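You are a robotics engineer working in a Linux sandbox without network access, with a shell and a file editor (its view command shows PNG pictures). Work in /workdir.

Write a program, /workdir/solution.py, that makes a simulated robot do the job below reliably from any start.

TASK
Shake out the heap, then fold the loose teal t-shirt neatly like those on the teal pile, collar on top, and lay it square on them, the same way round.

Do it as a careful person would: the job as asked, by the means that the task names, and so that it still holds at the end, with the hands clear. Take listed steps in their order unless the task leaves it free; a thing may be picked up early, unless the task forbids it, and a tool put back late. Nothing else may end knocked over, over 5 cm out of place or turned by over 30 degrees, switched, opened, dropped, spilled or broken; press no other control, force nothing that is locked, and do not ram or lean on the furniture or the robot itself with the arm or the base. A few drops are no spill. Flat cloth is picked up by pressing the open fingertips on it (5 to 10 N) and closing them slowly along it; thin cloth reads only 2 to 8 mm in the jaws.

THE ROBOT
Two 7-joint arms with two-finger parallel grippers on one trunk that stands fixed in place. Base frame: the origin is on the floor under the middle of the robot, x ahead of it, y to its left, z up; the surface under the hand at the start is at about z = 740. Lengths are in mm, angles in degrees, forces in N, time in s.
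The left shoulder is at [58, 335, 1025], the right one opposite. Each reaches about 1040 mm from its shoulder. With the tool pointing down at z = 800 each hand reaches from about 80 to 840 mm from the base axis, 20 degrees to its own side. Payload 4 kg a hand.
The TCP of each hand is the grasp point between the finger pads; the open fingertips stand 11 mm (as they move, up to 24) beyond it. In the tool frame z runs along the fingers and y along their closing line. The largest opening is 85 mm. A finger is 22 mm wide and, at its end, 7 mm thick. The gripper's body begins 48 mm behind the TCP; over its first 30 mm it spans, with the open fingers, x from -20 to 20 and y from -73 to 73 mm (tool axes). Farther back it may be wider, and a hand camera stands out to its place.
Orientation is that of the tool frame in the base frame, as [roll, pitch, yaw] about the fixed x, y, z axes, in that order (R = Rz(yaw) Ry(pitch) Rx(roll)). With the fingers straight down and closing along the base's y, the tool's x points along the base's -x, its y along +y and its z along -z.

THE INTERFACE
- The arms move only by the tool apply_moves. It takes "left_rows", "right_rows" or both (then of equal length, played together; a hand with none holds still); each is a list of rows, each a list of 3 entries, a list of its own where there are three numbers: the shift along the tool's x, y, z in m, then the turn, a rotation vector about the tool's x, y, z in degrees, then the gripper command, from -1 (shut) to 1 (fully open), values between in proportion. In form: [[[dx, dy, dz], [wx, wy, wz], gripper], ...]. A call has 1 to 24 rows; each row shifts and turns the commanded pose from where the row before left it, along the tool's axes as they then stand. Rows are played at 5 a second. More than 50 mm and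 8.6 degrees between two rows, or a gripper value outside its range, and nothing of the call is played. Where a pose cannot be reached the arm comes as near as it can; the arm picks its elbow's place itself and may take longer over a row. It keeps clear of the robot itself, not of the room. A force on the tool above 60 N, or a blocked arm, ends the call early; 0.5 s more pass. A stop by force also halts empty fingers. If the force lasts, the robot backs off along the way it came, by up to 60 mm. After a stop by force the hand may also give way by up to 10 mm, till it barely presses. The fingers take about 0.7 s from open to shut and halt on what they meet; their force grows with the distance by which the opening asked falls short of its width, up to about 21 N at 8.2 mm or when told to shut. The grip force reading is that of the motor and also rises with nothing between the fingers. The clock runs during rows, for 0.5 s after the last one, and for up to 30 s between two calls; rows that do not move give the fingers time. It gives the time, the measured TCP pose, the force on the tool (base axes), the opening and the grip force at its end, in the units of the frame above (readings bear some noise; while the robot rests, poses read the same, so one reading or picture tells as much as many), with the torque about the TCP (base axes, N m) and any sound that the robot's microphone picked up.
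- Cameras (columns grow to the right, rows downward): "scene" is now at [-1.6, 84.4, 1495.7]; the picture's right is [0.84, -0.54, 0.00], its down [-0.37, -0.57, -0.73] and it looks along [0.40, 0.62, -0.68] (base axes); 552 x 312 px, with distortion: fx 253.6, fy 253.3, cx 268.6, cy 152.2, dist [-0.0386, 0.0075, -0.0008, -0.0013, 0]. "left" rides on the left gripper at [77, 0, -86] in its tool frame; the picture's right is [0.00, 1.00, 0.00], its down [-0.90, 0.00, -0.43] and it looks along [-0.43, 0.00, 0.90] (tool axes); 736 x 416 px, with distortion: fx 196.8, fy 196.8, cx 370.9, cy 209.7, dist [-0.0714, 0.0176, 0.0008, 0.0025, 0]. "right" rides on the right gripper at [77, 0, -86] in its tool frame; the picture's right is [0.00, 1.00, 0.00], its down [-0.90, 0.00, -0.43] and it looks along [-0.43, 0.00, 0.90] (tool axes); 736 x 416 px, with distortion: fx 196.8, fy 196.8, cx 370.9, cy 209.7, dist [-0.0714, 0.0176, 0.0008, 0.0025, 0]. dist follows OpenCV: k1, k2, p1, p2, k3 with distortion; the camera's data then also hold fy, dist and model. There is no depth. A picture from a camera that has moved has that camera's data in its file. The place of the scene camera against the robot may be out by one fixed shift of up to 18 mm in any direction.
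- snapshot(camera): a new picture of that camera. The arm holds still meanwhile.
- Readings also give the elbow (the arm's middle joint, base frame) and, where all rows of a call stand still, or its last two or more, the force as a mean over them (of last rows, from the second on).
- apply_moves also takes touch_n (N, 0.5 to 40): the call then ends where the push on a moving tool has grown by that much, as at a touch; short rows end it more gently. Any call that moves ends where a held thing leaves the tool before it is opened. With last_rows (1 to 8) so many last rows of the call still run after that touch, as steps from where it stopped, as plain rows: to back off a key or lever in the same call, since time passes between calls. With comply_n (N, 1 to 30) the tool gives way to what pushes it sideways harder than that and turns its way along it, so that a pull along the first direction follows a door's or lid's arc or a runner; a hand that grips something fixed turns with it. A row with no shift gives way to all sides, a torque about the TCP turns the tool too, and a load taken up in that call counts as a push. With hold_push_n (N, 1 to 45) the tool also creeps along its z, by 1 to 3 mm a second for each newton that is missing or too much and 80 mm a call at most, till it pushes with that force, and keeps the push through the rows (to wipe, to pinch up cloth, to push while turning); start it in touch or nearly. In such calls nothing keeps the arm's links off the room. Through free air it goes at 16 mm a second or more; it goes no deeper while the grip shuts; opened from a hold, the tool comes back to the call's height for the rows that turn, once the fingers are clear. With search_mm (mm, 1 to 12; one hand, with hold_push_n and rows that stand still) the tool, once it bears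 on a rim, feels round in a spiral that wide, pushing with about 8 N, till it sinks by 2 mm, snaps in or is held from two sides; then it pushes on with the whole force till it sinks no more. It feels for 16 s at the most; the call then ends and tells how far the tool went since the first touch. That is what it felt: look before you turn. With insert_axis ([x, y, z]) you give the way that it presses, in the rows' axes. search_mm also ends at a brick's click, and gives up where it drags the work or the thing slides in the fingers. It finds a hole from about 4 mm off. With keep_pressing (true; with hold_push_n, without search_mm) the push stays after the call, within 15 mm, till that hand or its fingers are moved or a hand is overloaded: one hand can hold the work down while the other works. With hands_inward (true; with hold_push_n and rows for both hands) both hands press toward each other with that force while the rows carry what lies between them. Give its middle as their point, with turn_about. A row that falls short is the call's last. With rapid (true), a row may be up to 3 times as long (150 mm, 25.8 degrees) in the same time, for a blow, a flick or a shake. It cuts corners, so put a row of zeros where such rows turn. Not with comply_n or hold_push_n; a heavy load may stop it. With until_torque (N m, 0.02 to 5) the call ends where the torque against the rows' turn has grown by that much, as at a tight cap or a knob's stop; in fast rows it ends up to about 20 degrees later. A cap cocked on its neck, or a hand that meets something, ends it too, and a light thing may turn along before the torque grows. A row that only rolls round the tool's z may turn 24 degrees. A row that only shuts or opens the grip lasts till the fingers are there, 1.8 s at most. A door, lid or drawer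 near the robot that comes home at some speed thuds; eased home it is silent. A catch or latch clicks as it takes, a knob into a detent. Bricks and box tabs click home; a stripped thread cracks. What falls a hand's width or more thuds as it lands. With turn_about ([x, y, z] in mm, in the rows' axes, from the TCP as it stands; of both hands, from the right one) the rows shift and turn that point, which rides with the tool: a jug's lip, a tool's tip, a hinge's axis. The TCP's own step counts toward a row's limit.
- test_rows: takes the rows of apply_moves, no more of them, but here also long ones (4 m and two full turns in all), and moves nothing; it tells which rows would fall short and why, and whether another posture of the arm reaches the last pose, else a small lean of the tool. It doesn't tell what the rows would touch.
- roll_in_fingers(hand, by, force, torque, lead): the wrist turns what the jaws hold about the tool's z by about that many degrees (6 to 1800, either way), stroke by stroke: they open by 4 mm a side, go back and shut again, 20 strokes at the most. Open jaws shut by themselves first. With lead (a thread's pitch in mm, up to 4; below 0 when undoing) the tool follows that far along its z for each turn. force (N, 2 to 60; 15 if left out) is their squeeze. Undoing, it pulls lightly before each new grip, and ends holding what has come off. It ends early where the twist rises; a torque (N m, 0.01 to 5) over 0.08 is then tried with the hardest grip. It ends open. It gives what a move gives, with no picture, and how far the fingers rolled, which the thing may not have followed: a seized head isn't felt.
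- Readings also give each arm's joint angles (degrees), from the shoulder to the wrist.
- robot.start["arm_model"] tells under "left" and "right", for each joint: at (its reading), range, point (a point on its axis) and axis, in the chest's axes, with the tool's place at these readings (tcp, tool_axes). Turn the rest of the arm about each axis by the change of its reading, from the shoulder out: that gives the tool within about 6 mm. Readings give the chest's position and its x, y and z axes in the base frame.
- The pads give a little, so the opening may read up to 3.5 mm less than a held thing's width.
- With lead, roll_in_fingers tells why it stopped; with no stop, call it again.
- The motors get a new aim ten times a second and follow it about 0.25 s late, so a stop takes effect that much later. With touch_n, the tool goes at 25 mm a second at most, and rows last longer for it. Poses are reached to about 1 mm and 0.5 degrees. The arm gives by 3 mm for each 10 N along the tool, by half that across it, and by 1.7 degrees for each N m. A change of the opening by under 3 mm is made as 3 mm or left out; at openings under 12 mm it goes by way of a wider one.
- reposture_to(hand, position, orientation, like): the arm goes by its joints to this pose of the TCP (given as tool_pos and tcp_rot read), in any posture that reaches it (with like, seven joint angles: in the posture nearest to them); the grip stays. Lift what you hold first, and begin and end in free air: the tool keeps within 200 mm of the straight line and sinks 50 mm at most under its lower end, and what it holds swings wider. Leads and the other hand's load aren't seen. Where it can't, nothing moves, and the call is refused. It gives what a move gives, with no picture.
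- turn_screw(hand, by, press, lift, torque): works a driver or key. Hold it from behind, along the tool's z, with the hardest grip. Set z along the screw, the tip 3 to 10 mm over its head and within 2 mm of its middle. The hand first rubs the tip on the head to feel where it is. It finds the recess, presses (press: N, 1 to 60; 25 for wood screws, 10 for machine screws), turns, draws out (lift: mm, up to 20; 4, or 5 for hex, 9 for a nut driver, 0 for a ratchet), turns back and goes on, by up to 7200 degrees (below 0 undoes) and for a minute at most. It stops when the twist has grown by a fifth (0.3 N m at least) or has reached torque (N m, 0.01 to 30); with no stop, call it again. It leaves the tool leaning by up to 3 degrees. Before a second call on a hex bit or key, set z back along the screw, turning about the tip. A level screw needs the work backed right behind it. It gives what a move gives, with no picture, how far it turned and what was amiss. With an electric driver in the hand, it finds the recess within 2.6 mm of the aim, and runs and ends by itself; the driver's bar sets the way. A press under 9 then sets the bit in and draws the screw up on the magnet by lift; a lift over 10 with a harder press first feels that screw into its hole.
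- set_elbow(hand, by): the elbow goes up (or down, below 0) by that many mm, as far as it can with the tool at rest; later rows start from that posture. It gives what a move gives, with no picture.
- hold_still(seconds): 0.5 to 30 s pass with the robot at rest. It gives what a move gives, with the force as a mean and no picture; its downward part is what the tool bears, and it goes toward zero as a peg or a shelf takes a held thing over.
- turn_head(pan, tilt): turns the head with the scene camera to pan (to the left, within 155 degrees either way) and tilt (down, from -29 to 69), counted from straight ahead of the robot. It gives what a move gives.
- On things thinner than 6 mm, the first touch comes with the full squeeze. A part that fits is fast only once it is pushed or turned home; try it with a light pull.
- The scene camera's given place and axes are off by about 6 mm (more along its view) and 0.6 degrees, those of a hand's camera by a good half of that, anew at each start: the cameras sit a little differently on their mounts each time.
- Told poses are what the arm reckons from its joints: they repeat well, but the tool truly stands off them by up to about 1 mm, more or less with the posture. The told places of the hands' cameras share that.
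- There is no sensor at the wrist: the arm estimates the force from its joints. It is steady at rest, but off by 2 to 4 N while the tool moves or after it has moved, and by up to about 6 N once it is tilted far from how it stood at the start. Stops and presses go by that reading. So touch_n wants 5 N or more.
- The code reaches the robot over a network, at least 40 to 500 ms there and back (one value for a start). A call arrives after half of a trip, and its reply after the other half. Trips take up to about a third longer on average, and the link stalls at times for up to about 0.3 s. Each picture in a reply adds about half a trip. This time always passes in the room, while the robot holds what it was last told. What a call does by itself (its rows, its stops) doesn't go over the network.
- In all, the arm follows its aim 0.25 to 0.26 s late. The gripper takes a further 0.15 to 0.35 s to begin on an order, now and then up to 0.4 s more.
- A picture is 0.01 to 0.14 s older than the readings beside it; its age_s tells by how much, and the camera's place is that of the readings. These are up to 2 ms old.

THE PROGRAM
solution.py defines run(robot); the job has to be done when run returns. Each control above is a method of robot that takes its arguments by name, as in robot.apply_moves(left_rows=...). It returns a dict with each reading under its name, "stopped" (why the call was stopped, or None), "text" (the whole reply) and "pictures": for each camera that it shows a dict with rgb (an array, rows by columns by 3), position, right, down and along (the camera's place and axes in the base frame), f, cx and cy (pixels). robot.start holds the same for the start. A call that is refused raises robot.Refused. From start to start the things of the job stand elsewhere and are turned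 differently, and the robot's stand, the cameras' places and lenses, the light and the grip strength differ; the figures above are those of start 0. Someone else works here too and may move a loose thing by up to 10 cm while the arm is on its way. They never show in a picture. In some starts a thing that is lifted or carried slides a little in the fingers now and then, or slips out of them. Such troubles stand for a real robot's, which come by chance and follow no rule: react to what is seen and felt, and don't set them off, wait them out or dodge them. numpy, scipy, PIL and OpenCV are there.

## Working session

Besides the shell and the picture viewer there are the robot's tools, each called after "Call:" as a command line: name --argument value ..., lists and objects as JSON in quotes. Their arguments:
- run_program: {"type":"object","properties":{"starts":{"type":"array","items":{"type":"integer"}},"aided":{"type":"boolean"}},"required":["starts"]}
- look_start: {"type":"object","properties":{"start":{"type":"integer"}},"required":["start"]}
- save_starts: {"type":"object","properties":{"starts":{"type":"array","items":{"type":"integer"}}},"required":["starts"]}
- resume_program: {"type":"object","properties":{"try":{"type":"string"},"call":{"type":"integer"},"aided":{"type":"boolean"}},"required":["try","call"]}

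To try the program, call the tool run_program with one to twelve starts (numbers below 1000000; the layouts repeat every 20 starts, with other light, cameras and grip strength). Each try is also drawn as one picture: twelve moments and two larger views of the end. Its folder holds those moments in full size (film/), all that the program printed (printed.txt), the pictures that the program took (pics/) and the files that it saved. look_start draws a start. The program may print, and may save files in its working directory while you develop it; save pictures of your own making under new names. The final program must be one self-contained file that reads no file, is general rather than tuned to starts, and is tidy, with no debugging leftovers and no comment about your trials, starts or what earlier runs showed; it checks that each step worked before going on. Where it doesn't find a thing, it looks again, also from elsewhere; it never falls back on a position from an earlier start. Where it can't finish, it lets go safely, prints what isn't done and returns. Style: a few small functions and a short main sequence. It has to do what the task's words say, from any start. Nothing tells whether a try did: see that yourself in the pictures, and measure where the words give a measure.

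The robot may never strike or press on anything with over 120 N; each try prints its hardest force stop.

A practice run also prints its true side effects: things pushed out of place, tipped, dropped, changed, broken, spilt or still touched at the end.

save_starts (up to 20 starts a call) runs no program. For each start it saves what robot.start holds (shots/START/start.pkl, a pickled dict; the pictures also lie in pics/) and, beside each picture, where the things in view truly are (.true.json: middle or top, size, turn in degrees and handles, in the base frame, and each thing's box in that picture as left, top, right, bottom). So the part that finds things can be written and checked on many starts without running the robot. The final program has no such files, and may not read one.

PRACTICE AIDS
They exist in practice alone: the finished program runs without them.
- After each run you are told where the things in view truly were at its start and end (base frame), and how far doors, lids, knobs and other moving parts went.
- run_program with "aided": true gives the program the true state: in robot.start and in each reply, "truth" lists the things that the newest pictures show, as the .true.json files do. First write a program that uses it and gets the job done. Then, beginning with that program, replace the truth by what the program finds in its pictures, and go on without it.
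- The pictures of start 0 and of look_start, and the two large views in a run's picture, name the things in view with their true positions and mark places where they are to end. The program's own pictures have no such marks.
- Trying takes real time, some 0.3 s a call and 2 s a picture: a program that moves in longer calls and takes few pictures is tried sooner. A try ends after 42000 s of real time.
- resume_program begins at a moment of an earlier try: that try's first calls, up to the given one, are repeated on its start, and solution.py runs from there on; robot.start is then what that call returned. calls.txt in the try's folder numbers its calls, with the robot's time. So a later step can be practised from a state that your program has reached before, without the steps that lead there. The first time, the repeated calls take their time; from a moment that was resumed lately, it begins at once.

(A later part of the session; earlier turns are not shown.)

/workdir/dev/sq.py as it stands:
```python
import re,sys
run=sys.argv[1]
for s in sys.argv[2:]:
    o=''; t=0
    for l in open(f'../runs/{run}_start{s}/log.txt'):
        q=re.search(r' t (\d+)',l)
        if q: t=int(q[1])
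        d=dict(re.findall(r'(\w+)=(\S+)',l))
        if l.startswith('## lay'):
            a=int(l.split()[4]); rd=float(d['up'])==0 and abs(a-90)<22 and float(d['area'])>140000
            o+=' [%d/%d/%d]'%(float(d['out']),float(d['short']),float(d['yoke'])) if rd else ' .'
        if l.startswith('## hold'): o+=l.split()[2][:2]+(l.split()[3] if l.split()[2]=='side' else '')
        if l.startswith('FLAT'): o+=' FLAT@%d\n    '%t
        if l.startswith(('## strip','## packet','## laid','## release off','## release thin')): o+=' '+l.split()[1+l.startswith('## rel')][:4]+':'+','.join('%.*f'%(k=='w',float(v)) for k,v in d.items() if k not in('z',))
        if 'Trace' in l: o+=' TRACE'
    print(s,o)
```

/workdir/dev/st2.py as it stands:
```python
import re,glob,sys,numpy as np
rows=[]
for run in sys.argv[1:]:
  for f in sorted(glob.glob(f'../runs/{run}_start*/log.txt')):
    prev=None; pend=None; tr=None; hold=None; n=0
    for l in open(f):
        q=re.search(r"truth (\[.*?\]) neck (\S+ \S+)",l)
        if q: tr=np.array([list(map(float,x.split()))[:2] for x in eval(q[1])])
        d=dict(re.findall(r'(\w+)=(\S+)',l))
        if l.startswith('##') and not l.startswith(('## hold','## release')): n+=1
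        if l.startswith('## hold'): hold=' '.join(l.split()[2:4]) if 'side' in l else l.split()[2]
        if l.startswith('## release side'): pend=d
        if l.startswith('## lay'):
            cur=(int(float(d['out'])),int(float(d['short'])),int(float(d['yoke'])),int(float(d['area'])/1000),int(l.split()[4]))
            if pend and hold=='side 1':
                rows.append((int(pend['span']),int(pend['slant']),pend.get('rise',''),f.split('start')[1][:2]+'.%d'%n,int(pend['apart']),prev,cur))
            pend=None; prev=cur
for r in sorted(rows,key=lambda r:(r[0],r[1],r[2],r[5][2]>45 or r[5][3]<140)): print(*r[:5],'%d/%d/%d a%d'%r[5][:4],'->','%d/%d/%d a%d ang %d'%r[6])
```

```bash
cd /workdir/dev; python sq.py 016 $(seq 60 71); python st2.py 016
```

```text
60  .he .ti .en .co .to .si1 [8/6/4] FLAT@168
     stri:16,211,200,-1 pack:28,250,229 pack:28,249,229 thin:3.6 off:20,-10 off:2,-10 laid:20,3,11
61  .he .ti .en .co .co .si1 .ti .en .ti .en .co .co .ti
62  .he .ti .en .co .to .si1 [17/12/4] FLAT@162
     stri:8,198,190,6 pack:16,243,217 pack:15,244,217 off:-41,12 off:-56,47 off:-57,44 laid:23,-34,10
63  .he .ti .en .to .si-1 .si1 .si1 [70/85/85]si1 [22/41/4]si1 [14/34/2]si1 [11/36/11]si1 [24/29/29]si1 [12/34/34] FLAT@304
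     stri:8,190,189,17 pack:22,234,222 pack:20,234,219 off:17,-7 off:2,-6 laid:12,-5,14
64  .he .ti .he .ti .en .co .si-1 .si-1 .si1 [12/28/6]si1 thin:0.0 [12/28/6]si1 thin:0.0 [12/29/4]si1 [12/61/2] FLAT@304
     stri:10,223,145,32 thin:0.0 thin:0.0
65  .he .ti .en .co .si-1 .si1 [14/46/2]si1 [34/71/6]si1 [12/29/8]si1 [6/29/29]si1 [14/55/55]si-1 .he .si1
66  .he .ti .en .co .to .si1 [42/48/48]si1 [9/8/8] FLAT@185
     stri:13,203,205,4 pack:26,249,228 pack:30,249,231 off:-63,68 off:0,0 off:nan,nan
67  .he .ti .en .co .si-1 .si1 [22/40/15]si1 .si-1 [17/53/12]si1 [7/38/23]si-1 .si1 .he
68  .he .ti .en .co .si-1 .si1 [20/59/5]si1 [16/46/4]si1 [8/40/7]si1 [6/18/6] FLAT@241
     stri:8,199,201,5 pack:15,244,218 pack:16,243,218 off:95,52 off:101,28 off:67,16 laid:17,130,-3
69  .he .ti .ti .ti .en .si-1 .si-1 .si-1 thin:0.0 .si1 .si1 .si1 [14/37/-4] FLAT@304
     stri:8,213,194,4 pack:24,237,225 pack:24,236,224 off:17,-7 off:1,-4 laid:17,1,9
70  .he .ti .en .ti .en .co .to .si1 .si-1 [33/47/47]si1 [14/42/42]si1 [8/54/54]si-1 .he .si1
71  .he .ti .en .si-1 .si1 [32/56/10]si1 [11/45/16]si1 [8/24/24]si1 [8/50/42]si-1 .he .to .si1
358 9 15 63.8 290 7/55/2 a158 -> 33/70/20 a139 ang 87
358 9 15 63.14 355 24/29/29 a154 -> 12/34/34 a153 ang 88
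358 9 15 65.12 344 6/29/29 a155 -> 14/55/55 a147 ang 90
358 9 15 69.11 236 9/103/2 a144 -> 54/123/4 a131 ang 74
358 9 15 71.10 353 8/24/24 a154 -> 8/50/42 a146 ang 88
358 9 15 61.8 216 34/185/66 a106 -> 18/159/159 a99 ang -174
358 9 15 62.8 354 10/46/46 a165 -> 17/12/4 a167 ang 84
358 9 15 67.8 334 19/62/62 a146 -> 22/40/15 a146 ang 75
358 9 15 67.13 285 44/83/83 a140 -> 8/68/68 a138 ang 84
358 9 15 68.8 340 29/66/66 a153 -> 20/59/5 a155 ang 78
358 9 15 70.10 326 8/62/62 a155 -> 28/51/51 a150 ang 91
358 9 40 63.12 353 14/34/2 a158 -> 11/36/11 a157 ang 82
358 9 40 64.13 363 12/28/6 a164 -> 12/29/4 a163 ang 80
358 9 40 64.14 365 12/29/4 a163 -> 12/61/2 a152 ang 78
358 9 40 65.8 262 7/74/7 a148 -> 14/46/2 a153 ang 79
358 9 40 71.7 349 11/45/4 a151 -> 32/56/10 a149 ang 78
358 9 40 60.8 349 18/57/57 a161 -> 8/6/4 a169 ang 84
358 9 40 70.12 336 33/47/47 a149 -> 14/42/42 a152 ang 90
358 9 60 64.11 303 13/44/22 a154 -> 12/28/6 a164 ang 80
358 9 60 70.13 345 14/42/42 a152 -> 8/54/54 a154 ang 91
358 9 60 63.9 280 33/70/20 a139 -> 70/85/85 a140 ang 86
358 9 60 63.10 345 70/85/85 a140 -> 22/41/4 a158 ang 80
358 9 60 66.9 347 42/48/48 a156 -> 9/8/8 a168 ang 87
358 9 60 69.12 267 54/123/4 a131 -> 14/103/23 a129 ang 84
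358 9 60 69.13 269 14/103/23 a129 -> 14/37/-4 a158 ang 77
358 9 64 65.11 349 12/29/8 a154 -> 6/29/29 a155 ang 87
358 9 64 67.11 354 17/53/12 a150 -> 7/38/23 a147 ang 84
358 9 64 68.11 340 8/40/7 a159 -> 6/18/6 a163 ang 82
358 9 64 71.8 347 32/56/10 a149 -> 11/45/16 a152 ang 84
358 13 64 63.13 349 11/36/11 a157 -> 24/29/29 a154 ang 92
358 13 64 64.12 364 12/28/6 a164 -> 12/28/6 a164 ang 80
358 13 64 65.9 342 14/46/2 a153 -> 34/71/6 a148 ang 76
358 13 64 65.10 356 34/71/6 a148 -> 12/29/8 a154 ang 86
358 13 64 67.9 332 22/40/15 a146 -> 24/72/7 a147 ang 76
358 13 64 68.9 356 20/59/5 a155 -> 16/46/4 a156 ang 81
358 13 64 71.9 362 11/45/16 a152 -> 8/24/24 a154 ang 91
358 13 86 63.11 353 22/41/4 a158 -> 14/34/2 a158 ang 89
358 13 86 66.8 343 17/-2/-2 a176 -> 42/48/48 a156 ang 90
358 13 86 68.10 361 16/46/4 a156 -> 8/40/7 a159 ang 81
```

```bash
cd /workdir; ls dev; wc dev/main.py; uptime; nproc
```

```text
ac.py
ac2.py
b.sh
cat.sh
cloth.py
db.py
dv.py
e1.py
e2.py
ev.py
ev2.py
ev3.py
exp1.py
exp2.py
exp3.py
exp4.py
exp5.py
fake.py
fin.py
geo.py
hook.py
hp.py
jit.py
kin.py
ln.py
lv.py
main.py
main_r010.py
main_r012.py
main_r013.py
main_r014.py
main_r015.py
main_r016.py
main_v0.py
ob.py
ov.py
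ov0.jpg
ov1.jpg
ov2.jpg
ov3.jpg
par.log
pk.py
pv.py
r.sh
raw.py
rel.py
rel2.py
rig.py
sd.py
sf.py
sim.py
sl.py
sp.py
sq.py
st.py
st2.py
strip.py
t.jpg
t1.py
t2.py
t3.py
t4.py
t5.py
t6.py
tl.py
tv.py
two.sh
x1.py
x1_r010.py
x1_r012.py
x1_r013.py
x1_r014.py
x1_r015.py
x1_r016.py
x2.py
x3.py
x4.py
  909  5944 44621 dev/main.py
 01:29:33 up 1 day, 12:39,  0 users,  load average: 0.00, 0.00, 0.00
2
```

```bash
cd /workdir/dev; sed -n 1,420p main.py
```

```text
"""Shakes out a t-shirt, folds it and lays it on the pile of folded ones."""
import cv2
import numpy as np
from numpy.linalg import norm
from scipy.interpolate import CubicHermiteSpline
from scipy.spatial.transform import Rotation

HANDS = ('left', 'right')
SHOULDER = {'left': np.array([58., 335., 1025.]), 'right': np.array([58., -335., 1025.])}
UPPER_ARM, FOREARM, HAND = 421, 314, 325       # HAND: from the wrist to the fingertips
ELBOW_WAY = np.array([-.08, .22, 1])           # the elbows stand up and a little to the left
ROOM = np.array([88] * 9 + [78, 66, 57, 52])   # wanted round the points of an arm's skeleton
DOWN = Rotation.from_euler('xyz', [180, 0, 180], degrees=True)
TABLE = 740.5
MIDDLE = 192                                   # y of the work spot, which both hands reach
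MARGIN = 147                                   # from the pile's middle to where other things may begin
CELL, CORNER = 2.5, np.array([200., -180.])    # grid of the top views


def mirrored(half):
    return np.array(half + [(x, -y) for x, y in half[::-1]], float)


# Outlines of the shirt: x runs from the hem to the collar, y across.
SHIRT = mirrored([(0, 174), (288, 174), (280, 215), (358, 268), (432, 145), (472, 55), (460, 25)])
BODY = mirrored([(0, 125), (30, 156), (288, 160), (348, 235), (428, 135), (468, 55), (458, 25)])
STRIP = mirrored([(0, 100), (450, 104), (472, 55), (460, 25)])
PACKET = mirrored([(-120, 60), (-114, 93), (-20, 104), (90, 103), (104, 85), (113, 55)])
LENGTH, WIDTH, PILE_HEIGHT = 236, 208, 41
COLLAR = 464                                   # mean x of the collar end
NIP = 26                                       # how much of an edge a pinch gathers
LAST_RETRY, LAST_LAY = 520, 720                # times after which no fresh attempt, and no lay, is begun


class Trouble(Exception):
    """A step cannot be done."""


def unit(vector):
    return vector / np.maximum(norm(vector, axis=-1, keepdims=True), 1e-9)


def heading(vector):
    return np.degrees(np.arctan2(vector[1], vector[0]))


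def turned(points, angle):
    c, s = np.cos(np.radians(angle)), np.sin(np.radians(angle))
    return np.asarray(points, float) @ np.array([[c, s], [-s, c]])


def placed(points, pose):
    return turned(points, pose[2]) + pose[:2]


def local(points, pose):
    return turned(points - pose[:2], -pose[2])


# ---------------------------------------------------------------- arms

def finger_length(opening):
    """How far the fingertips stand beyond the TCP."""
    return np.sqrt(57.15 ** 2 - (opening / 2 - 5) ** 2) - 33.15


def pointing(leans):
    """The way the fingers point. A lean is a level vector, as long as the tilt in degrees."""
    tilt = np.radians(norm(leans, axis=1, keepdims=True))
    return np.hstack([np.radians(leans) * np.sinc(tilt / np.pi), -np.cos(tilt)])


def level(angles):
    return np.stack([np.cos(np.radians(angles)), np.sin(np.radians(angles))], axis=-1)


def strain(hand, tip, leans):
    """How awkward it is for an arm to reach a point with each of some leans."""
    wrists = tip - HAND * pointing(leans) - SHOULDER[hand]
    cramped = 340 + max(wrists[:, 2].max(), 0) / 4 - norm(wrists[:, :2], axis=1)
    return (np.radians(norm(leans, axis=1)) ** 2 + (np.maximum(norm(wrists, axis=1) - 665, 0) / 45) ** 2
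            + (np.maximum(cramped, 0) / 130) ** 2)


def easy_lean(hand, tip):
    leans = np.arange(-35, 66, .25)[:, None] * unit(tip[:2] - SHOULDER[hand][:2])
    return leans[np.argmin(strain(hand, tip[:3], leans))]


def skeleton(hand, tip, yaws, leans):
    """Points along an arm with its elbow up, and its camera, for each yaw and lean."""
    wrist, palm = tip - HAND * pointing(leans), tip - 110 * pointing(leans)
    out, far = unit(wrist - SHOULDER[hand]), norm(wrist - SHOULDER[hand], axis=1, keepdims=True)
    along = np.minimum((far ** 2 + UPPER_ARM ** 2 - FOREARM ** 2) / (2 * far), UPPER_ARM)
    up = unit(ELBOW_WAY - out * (out @ ELBOW_WAY)[:, None])
    elbow = SHOULDER[hand] + along * out + np.sqrt(UPPER_ARM ** 2 - along ** 2) * up
    camera = palm - np.pad(77 * level(yaws), ((0, 0), (0, 1)))
    return np.stack([*np.linspace(SHOULDER[hand], elbow, 5), *np.linspace(elbow, wrist, 5)[1:],
                     *np.linspace(wrist, palm, 4)[1:], camera], axis=1)


def postures(choices):
    """Of each hand's (tip, yaws, leans, costs) the yaw and lean that keep the arms apart, and the cost."""
    bones = {hand: skeleton(hand, *choice[:3]) for hand, choice in choices.items()}
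    costs = {hand: strain(hand, tip, leans) + cost for hand, (tip, _, leans, cost) in choices.items()}
    picks, crowding = {hand: np.argmin(cost) for hand, cost in costs.items()}, 0
    for softness in (160, 70, 40) if len(choices) == 2 else ():
        for hand, other in (HANDS, HANDS[::-1]):
            gaps = norm(bones[hand][:, :, None] - bones[other][picks[other]], axis=3) - ROOM - ROOM[:, None]
            crowded = (np.minimum(gaps.min((1, 2)), 0) / softness) ** 2
            picks[hand] = np.argmin(costs[hand] + crowded)
            crowding = crowded[picks[hand]]
        if crowding == 0:
            break
    return ({hand: (choices[hand][1][i], choices[hand][2][i]) for hand, i in picks.items()},
            crowding + sum(costs[hand][i] for hand, i in picks.items()))


def spot(hand, xy, height, yaw=-180, opening=0, lean=None):
    """A waypoint: fingertip place, yaw, opening, and lean beyond the easy one."""
    tip = np.array([*xy, TABLE + height])
    bearing = heading(tip - SHOULDER[hand])
    extra = (0, 0) if lean is None else lean - easy_lean(hand, tip)
    return np.array([*tip, np.clip(yaw, bearing - 340, bearing - 20), opening, *extra])


def shifted(way, xy=(0, 0), up=0, opening=None):
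    way = way + [*xy, up, 0, 0, 0, 0]
    way[4] = way[4] if opening is None else opening
    return way


def clear_of(hand, way):
    """A waypoint above another one, and off to the hand's own side."""
    return shifted(way, (0, 70 if hand == 'left' else -70), 125)


def tool_pose(hand, way):
    lean = easy_lean(hand, way) + way[5:]
    turn = (Rotation.from_rotvec([lean[1], -lean[0], 0], degrees=True)
            * Rotation.from_euler('z', way[3], degrees=True) * DOWN)
    return way[:3] - turn.apply([0, 0, finger_length(way[4])]), turn


class Arms:
    """Plays waypoints on both arms and keeps track of the commanded poses."""

    def __init__(self, robot):
        self.robot, self.state = robot, robot.start
        self.aim = {hand: self.measured(hand, -160, 85) for hand in HANDS}

    def measured(self, hand, near_yaw, opening):
        turn = Rotation.from_euler('xyz', self.state[hand + '_tcp_rot'], degrees=True)
        axis = turn.apply([0, 0, 1.])
        lean = unit(axis[:2]) * np.degrees(np.arccos(np.clip(-axis[2], -1, 1)))
        upright = Rotation.from_rotvec([-lean[1], lean[0], 0], degrees=True) * turn * DOWN.inv()
        yaw = (upright.as_rotvec(degrees=True)[2] - near_yaw + 180) % 360 - 180 + near_yaw
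        tip = self.state[hand + '_tool_pos'] + axis * finger_length(opening)
        return np.array([*tip, yaw, opening, *(lean - easy_lean(hand, tip))])

    def holding(self, hands=HANDS, least=0.8):
        return all(self.state[hand + '_grip_width'] > least for hand in hands)

    def may_retry(self):
        return self.state['time'] < LAST_RETRY

    def push(self, hand):
        return self.state[hand + '_wrist_force'][2]

    def tips(self):
        """Where the left and the right fingertips are: x, y and height."""
        return np.array([self.aim[hand][:3] - (0, 0, TABLE) for hand in HANDS])

    def raise_elbows(self):
        """Brings elbows that have drifted to one side back over their arms."""
        for hand in HANDS * 2:
            aside = turned(self.state[hand + '_elbow'][:2] - SHOULDER[hand][:2], -heading(self.aim[hand][:3] - SHOULDER[hand]))
            if abs(aside[1]) > 55:
                self.state = self.robot.set_elbow(hand=hand, by=100)

    def rows(self, hand, start, end, count):
        ways = np.linspace(start, end, count + 1)
        poses = [tool_pose(hand, way) for way in ways]
        return [[(turn.inv().apply(there - here) / 1000).round(6).tolist(),
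                 (turn.inv() * next_turn).as_rotvec(degrees=True).round(4).tolist(),
                 float(np.clip(way[4] / 42.5 - 1, -1, 1))]
                for (here, turn), (there, next_turn), way in zip(poses, poses[1:], ways[1:])]

    def plan(self, ways, step, grip_step):
        """The rows that lead through the waypoints, with the aims after each."""
        at, plan = self.aim, []
        limits = np.array([step / 1000, 12 if step > 49 else 8.4])
        for ends in zip(*ways.values()):
            ends = dict(zip(ways, ends))
            count, need = 0, max(1, *(abs(ends[h][4] - at[h][4]) / grip_step for h in ways))
            while need > count:
                count = int(np.ceil(need))
                rows = {h: self.rows(h, at[h], ends[h], count) for h in ways}
                need = count * max((norm(row[:2], axis=1) / limits).max() for h in ways for row in rows[h])
            plan += [{h: (rows[h][i], at[h] + (ends[h] - at[h]) * (i + 1) / count) for h in ways}
                     for i in range(count)]
            at = ends
        return plan

    def move(self, ways, step=80, grip_step=85, **options):
        """Moves hands together through their waypoints; tells whether nothing stopped them."""
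        if step > 49:
            options['rapid'] = True
        plan = self.plan(ways, step, grip_step)
        while plan:
            part, plan = plan[:24], plan[24:]
            self.state = self.robot.apply_moves(**{h + '_rows': [p[h][0] for p in part] for h in ways}, **options)
            for hand in ways:
                aim = part[-1][hand][1]
                now = self.measured(hand, aim[3], aim[4])
                resting = aim[2] < TABLE + 25 and norm(now[:4] - aim[:4]) < 9
                self.aim[hand] = aim if resting and not self.state['stopped'] else now
            if self.state['stopped']:
                return False
        return True

    def reach(self, ways, **options):
        """As move, but tries once more after a stop; tells whether the hands got there."""
        if not self.move(ways, **options):
            self.move({hand: way[-1:] for hand, way in ways.items()}, **options)
        return all(norm(self.aim[hand][:3] - way[-1][:3]) < 12 for hand, way in ways.items())


# ---------------------------------------------------------------- seeing

def top_view(picture, height):
    """The picture as seen from straight above, on a level plane; rows run along y."""
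    x, y = np.meshgrid(np.arange(350) * CELL + CORNER[0], np.arange(560) * CELL + CORNER[1])
    rays = np.dstack([x, y, np.full(x.shape, TABLE + height)]) - picture['position']
    depth = np.maximum(rays @ picture['along'], 1)
    u, v = rays @ picture['right'] / depth, rays @ picture['down'] / depth
    k1, k2, p1, p2, k3 = picture['dist']
    r2 = u * u + v * v
    gain = 1 + r2 * (k1 + r2 * (k2 + r2 * k3))
    cols = (u * gain + 2 * p1 * u * v + p2 * (r2 + 2 * u * u)) * picture['f'] + picture['cx']
    rows = (v * gain + 2 * p2 * u * v + p1 * (r2 + 2 * v * v)) * picture['fy'] + picture['cy']
    return cv2.remap(picture['rgb'], np.float32(cols), np.float32(rows), cv2.INTER_LINEAR)


def disc(radius):
    size = 2 * round(radius / CELL) + 1
    return cv2.getStructuringElement(cv2.MORPH_ELLIPSE, (size, size))


def outlines(mask):
    return cv2.findContours(mask, cv2.RETR_EXTERNAL, cv2.CHAIN_APPROX_NONE)[0]


class Patch:
    """One piece of teal cloth in a top view: its rim, its inside and its print, as points."""

    def __init__(self, contour, printed):
        mask = cv2.drawContours(np.zeros(printed.shape, np.uint8), [contour], 0, 1, -1)
        self.rim = max(outlines(mask), key=len)[:, 0] * CELL + CORNER
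        self.inside = np.argwhere(mask)[:, ::-1] * CELL + CORNER
        self.print = np.argwhere(cv2.erode(mask, disc(8)) & printed)[:, ::-1] * CELL + CORNER
        self.centre = self.inside.mean(0)
        self.area = len(self.inside) * CELL ** 2
        self.face_up = len(self.print) * CELL ** 2 > 700

    def corner(self, near, outward):
        """The point of the rim around a place that juts out farthest in a direction."""
        away = norm(self.rim - near, axis=1)
        jut = self.rim @ unit(outward) - 0.25 * away
        return self.rim[np.argmax(np.where(away < max(60, away.min() + 15), jut, -np.inf))]

    def inward(self, point):
        return unit(self.inside[norm(self.inside - point, axis=1) < 45].mean(0) - point)

    def sides(self, pose, x):
        """The least and the greatest y of the rim around an x, in the frame of a pose."""
        rim = local(self.rim, pose)
        away = np.abs(rim[:, 0] - x)
        return np.percentile(rim[away < away.min() + 15, 1], [15, 85])

    def ends(self, pose, way, places):
        """The x of the hem end (way -1) or the collar end (1) at some y, in the frame of a pose."""
        rim = local(self.rim, pose)
        return np.array([rim[np.argmax(way * rim[:, 0] - 10 * np.maximum(np.abs(rim[:, 1] - y) - 5, 0)), 0]
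                         for y in places])


def patches(picture, height=3, folded=False, least=-np.inf, most=np.inf):
    """The teal things between two y. The print of a folded shirt runs to its edge, so its hull is taken."""
    view = top_view(picture, height).astype(np.float32)
    grey = np.median(view[view.min(2) > 30], axis=0)
    red, green, blue = cv2.split(cv2.GaussianBlur(view * (grey.mean() / grey), (0, 0), 0.8))
    cyan = (green + blue) / 2
    teal = cv2.morphologyEx(np.uint8(cyan - red > 0.26 * cyan + 4), cv2.MORPH_OPEN, disc(3))
    if not teal.any():
        return []
    printed = (teal == 0) & (red > 1.7 * np.median(red[teal > 0]))
    y = np.arange(len(teal)) * CELL + CORNER[1]
    teal[(y < least) | (y > most)] = 0
    found = [c for c in outlines(cv2.morphologyEx(teal, cv2.MORPH_CLOSE, disc(8))) if cv2.contourArea(c) * CELL ** 2 > 9000]
    return [Patch(cv2.convexHull(c) if folded else c, printed) for c in found]


def distance_map(outline):
    """Distance from an outline, above zero outside of it, on a grid of 2 mm round the origin."""
    mask = cv2.fillPoly(np.zeros((800, 800), np.uint8), [np.int32(np.round(outline / 2 + 400))], 1)
    return 2 * (cv2.distanceTransform(1 - mask, cv2.DIST_L2, 5) - cv2.distanceTransform(mask, cv2.DIST_L2, 5))


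def read_map(grid, points):
    index = np.clip(np.int32(points / 2 + 400.5), 0, 799)
    return grid[index[..., 1], index[..., 0]]


def fit(patch, outline, guess=None):
    """The pose (x, y, angle) at which an outline follows most of a patch's rim, and that share."""
    gaps = distance_map(outline)
    middle = np.argwhere(gaps < 0)[:, ::-1].mean(0) * 2 - 800
    rim = patch.rim[::max(1, len(patch.rim) // 150)]
    centre, angle = (patch.centre, 0) if guess is None else (placed(middle, guess), guess[2])
    for step, turns in ((16, np.arange(0, 360, 5) if guess is None else np.arange(-15, 16, 5)),
                        (5, np.arange(-6, 7, 1.5)), (1.5, np.arange(-2, 2.1, .5))):
        reward = np.exp(-(gaps / (9 + step)) ** 2) - np.clip(gaps / 60 - .15, 0, .6)
        shifts = np.mgrid[-5:6, -5:6].reshape(2, -1).T * step
        scores = np.array([read_map(reward, turned(rim - centre - shifts[:, None], -angle - turn) + middle).mean(1)
                           for turn in turns])
        i, j = np.unravel_index(np.argmax(scores), scores.shape)
        centre, angle = centre + shifts[j], angle + turns[i]
    return np.array([*(centre - turned(middle, angle)), (angle + 180) % 360 - 180]), scores.max()


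def misfit(patch, outline, pose):
    """How far a patch sticks out of an outline, and how far it falls short of it."""
    edge = np.concatenate([np.linspace(a, b, 12) for a, b in zip(outline, np.roll(outline, 1, 0))])
    return (read_map(distance_map(outline), local(patch.rim, pose)).max(),
            read_map(distance_map(local(patch.rim, pose)), edge).max())


def look(arms, over=(480, 230), height=500):
    """Takes the hands out of the way and a picture from above with the left one."""
    arms.reach({'left': [spot('left', over, height, -180, 85)],
                'right': [spot('right', (520, min(over[1] - 330, -130)), 230, -180, 85)]})
    arms.raise_elbows()
    return arms.robot.snapshot(camera='left')['pictures']['left']


def look_closely(arms, pose, height, least=-np.inf, most=np.inf):
    """The folded thing that lies nearest to a pose, or None."""
    found = patches(look(arms, pose[:2] - (35, 0), 330), height, True, least, most)
    return min(found, key=lambda patch: norm(patch.centre - pose[:2]), default=None)


def pile_pose(patch):
    """The pose of a folded shirt, its angle toward the collar; the print lies by the fold."""
    toward = heading(patch.centre - patch.print.mean(0))
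    return fit(patch, PACKET, np.array([*patch.centre, toward]))[0]


def find_pile(arms, near=None, least=-np.inf, height=PILE_HEIGHT - 8):
    """The pose of the teal thing that is most like a folded shirt with its print up, or None."""
    views = [((470, 520), 500), ((420, 680), 450), ((520, 300), 500)]
    for over, above in views if near is None else [(near[:2] - (25, 0), 330)] + views:
        found = [(p, pile_pose(p)) for p in patches(look(arms, over, above), height, True, least) if p.face_up]
        found = [(sum(misfit(p, PACKET, pose)), pose, p) for p, pose in found]
        error, pose, patch = min(found, key=lambda f: f[0], default=(np.inf, None, None))
        if error < 70:
            note('pile', patch, pose, PACKET, z=height, error=error)
            return pose
    return None


def find_shirt(arms, pile, height=3):
    """The largest teal thing to the right of the pile, or anywhere while the pile is not known."""
    for over in ((480, 230), (420, 150), (560, 400)):
        found = patches(look(arms, over), height, most=np.inf if pile is None else pile[1] - MARGIN + 12)
        if found:
            return max(found, key=lambda patch: patch.area)
    raise Trouble('the loose shirt is not to be seen')


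# ---------------------------------------------------------------- handling cloth

def square_on(edges, yaws):
    """Postures near given yaws in which level fingertips close across each (edge, inward), and their cost."""
    choices = {}
    for hand, (edge, inward), liked in zip(HANDS, edges, yaws):
        yaw, tilt = np.mgrid[-330:-29:5, -44:33:4].reshape(2, -1)
        yaw = yaw + heading(edge - SHOULDER[hand][:2])
        choices[hand] = (np.array([*(edge + 20 * inward), TABLE]), yaw, tilt[:, None] * level(yaw),
                         2.5 * (level(yaw) @ inward) ** 2 + ((yaw - liked) / 260) ** 2)
    return postures(choices)


def resting(lean):
    """The height of the fingertips' middle when their lower edge lies on the cloth."""
    return 3 + 11 * np.sin(np.radians(norm(lean)))


def nip(hand, edge, inward, yaw, lean, opening, depth, dip):
    """The open and the shut waypoint of a pinch whose inner finger stays at a depth inside of an edge.

    The outer finger does the gathering. With a dip it stands lower, and scoops up many layers."""
    closing, slope = turned([0, 1], yaw), opening / 2 * np.sin(np.radians(dip))
    closing *= closing @ inward
    way = spot(hand, edge + inward * depth - closing * opening / 2, resting(lean) + slope, yaw, opening,
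               lean + dip * closing)
    return way, shifted(way, closing * opening / 2, -slope / 2, 0)


def gather(arms, nips, force):
    """Presses the open fingers on the cloth with a force and closes them slowly; tells whether they got there."""
    if not arms.reach({h: [clear_of(h, w), shifted(w, up=70), *[shifted(w, up=30)] * 2] for h, (w, _) in nips.items()}):
        return False
    idle, ways = {hand: arms.push(hand) for hand in nips}, {}
    arms.move({h: [shifted(w, up=8), w, w] for h, (w, _) in nips.items()}, step=25)
    for hand, (way, shut) in nips.items():
        rise = np.clip((arms.push(hand) - idle[hand] - force) / 3, -7, 12)
        ways[hand] = [shifted(way, up=rise, opening=way[4] * .82), *[shifted(shut, up=rise)] * 2]
    arms.reach(ways, step=25, grip_step=way[4] / 4.9)
    return True
```

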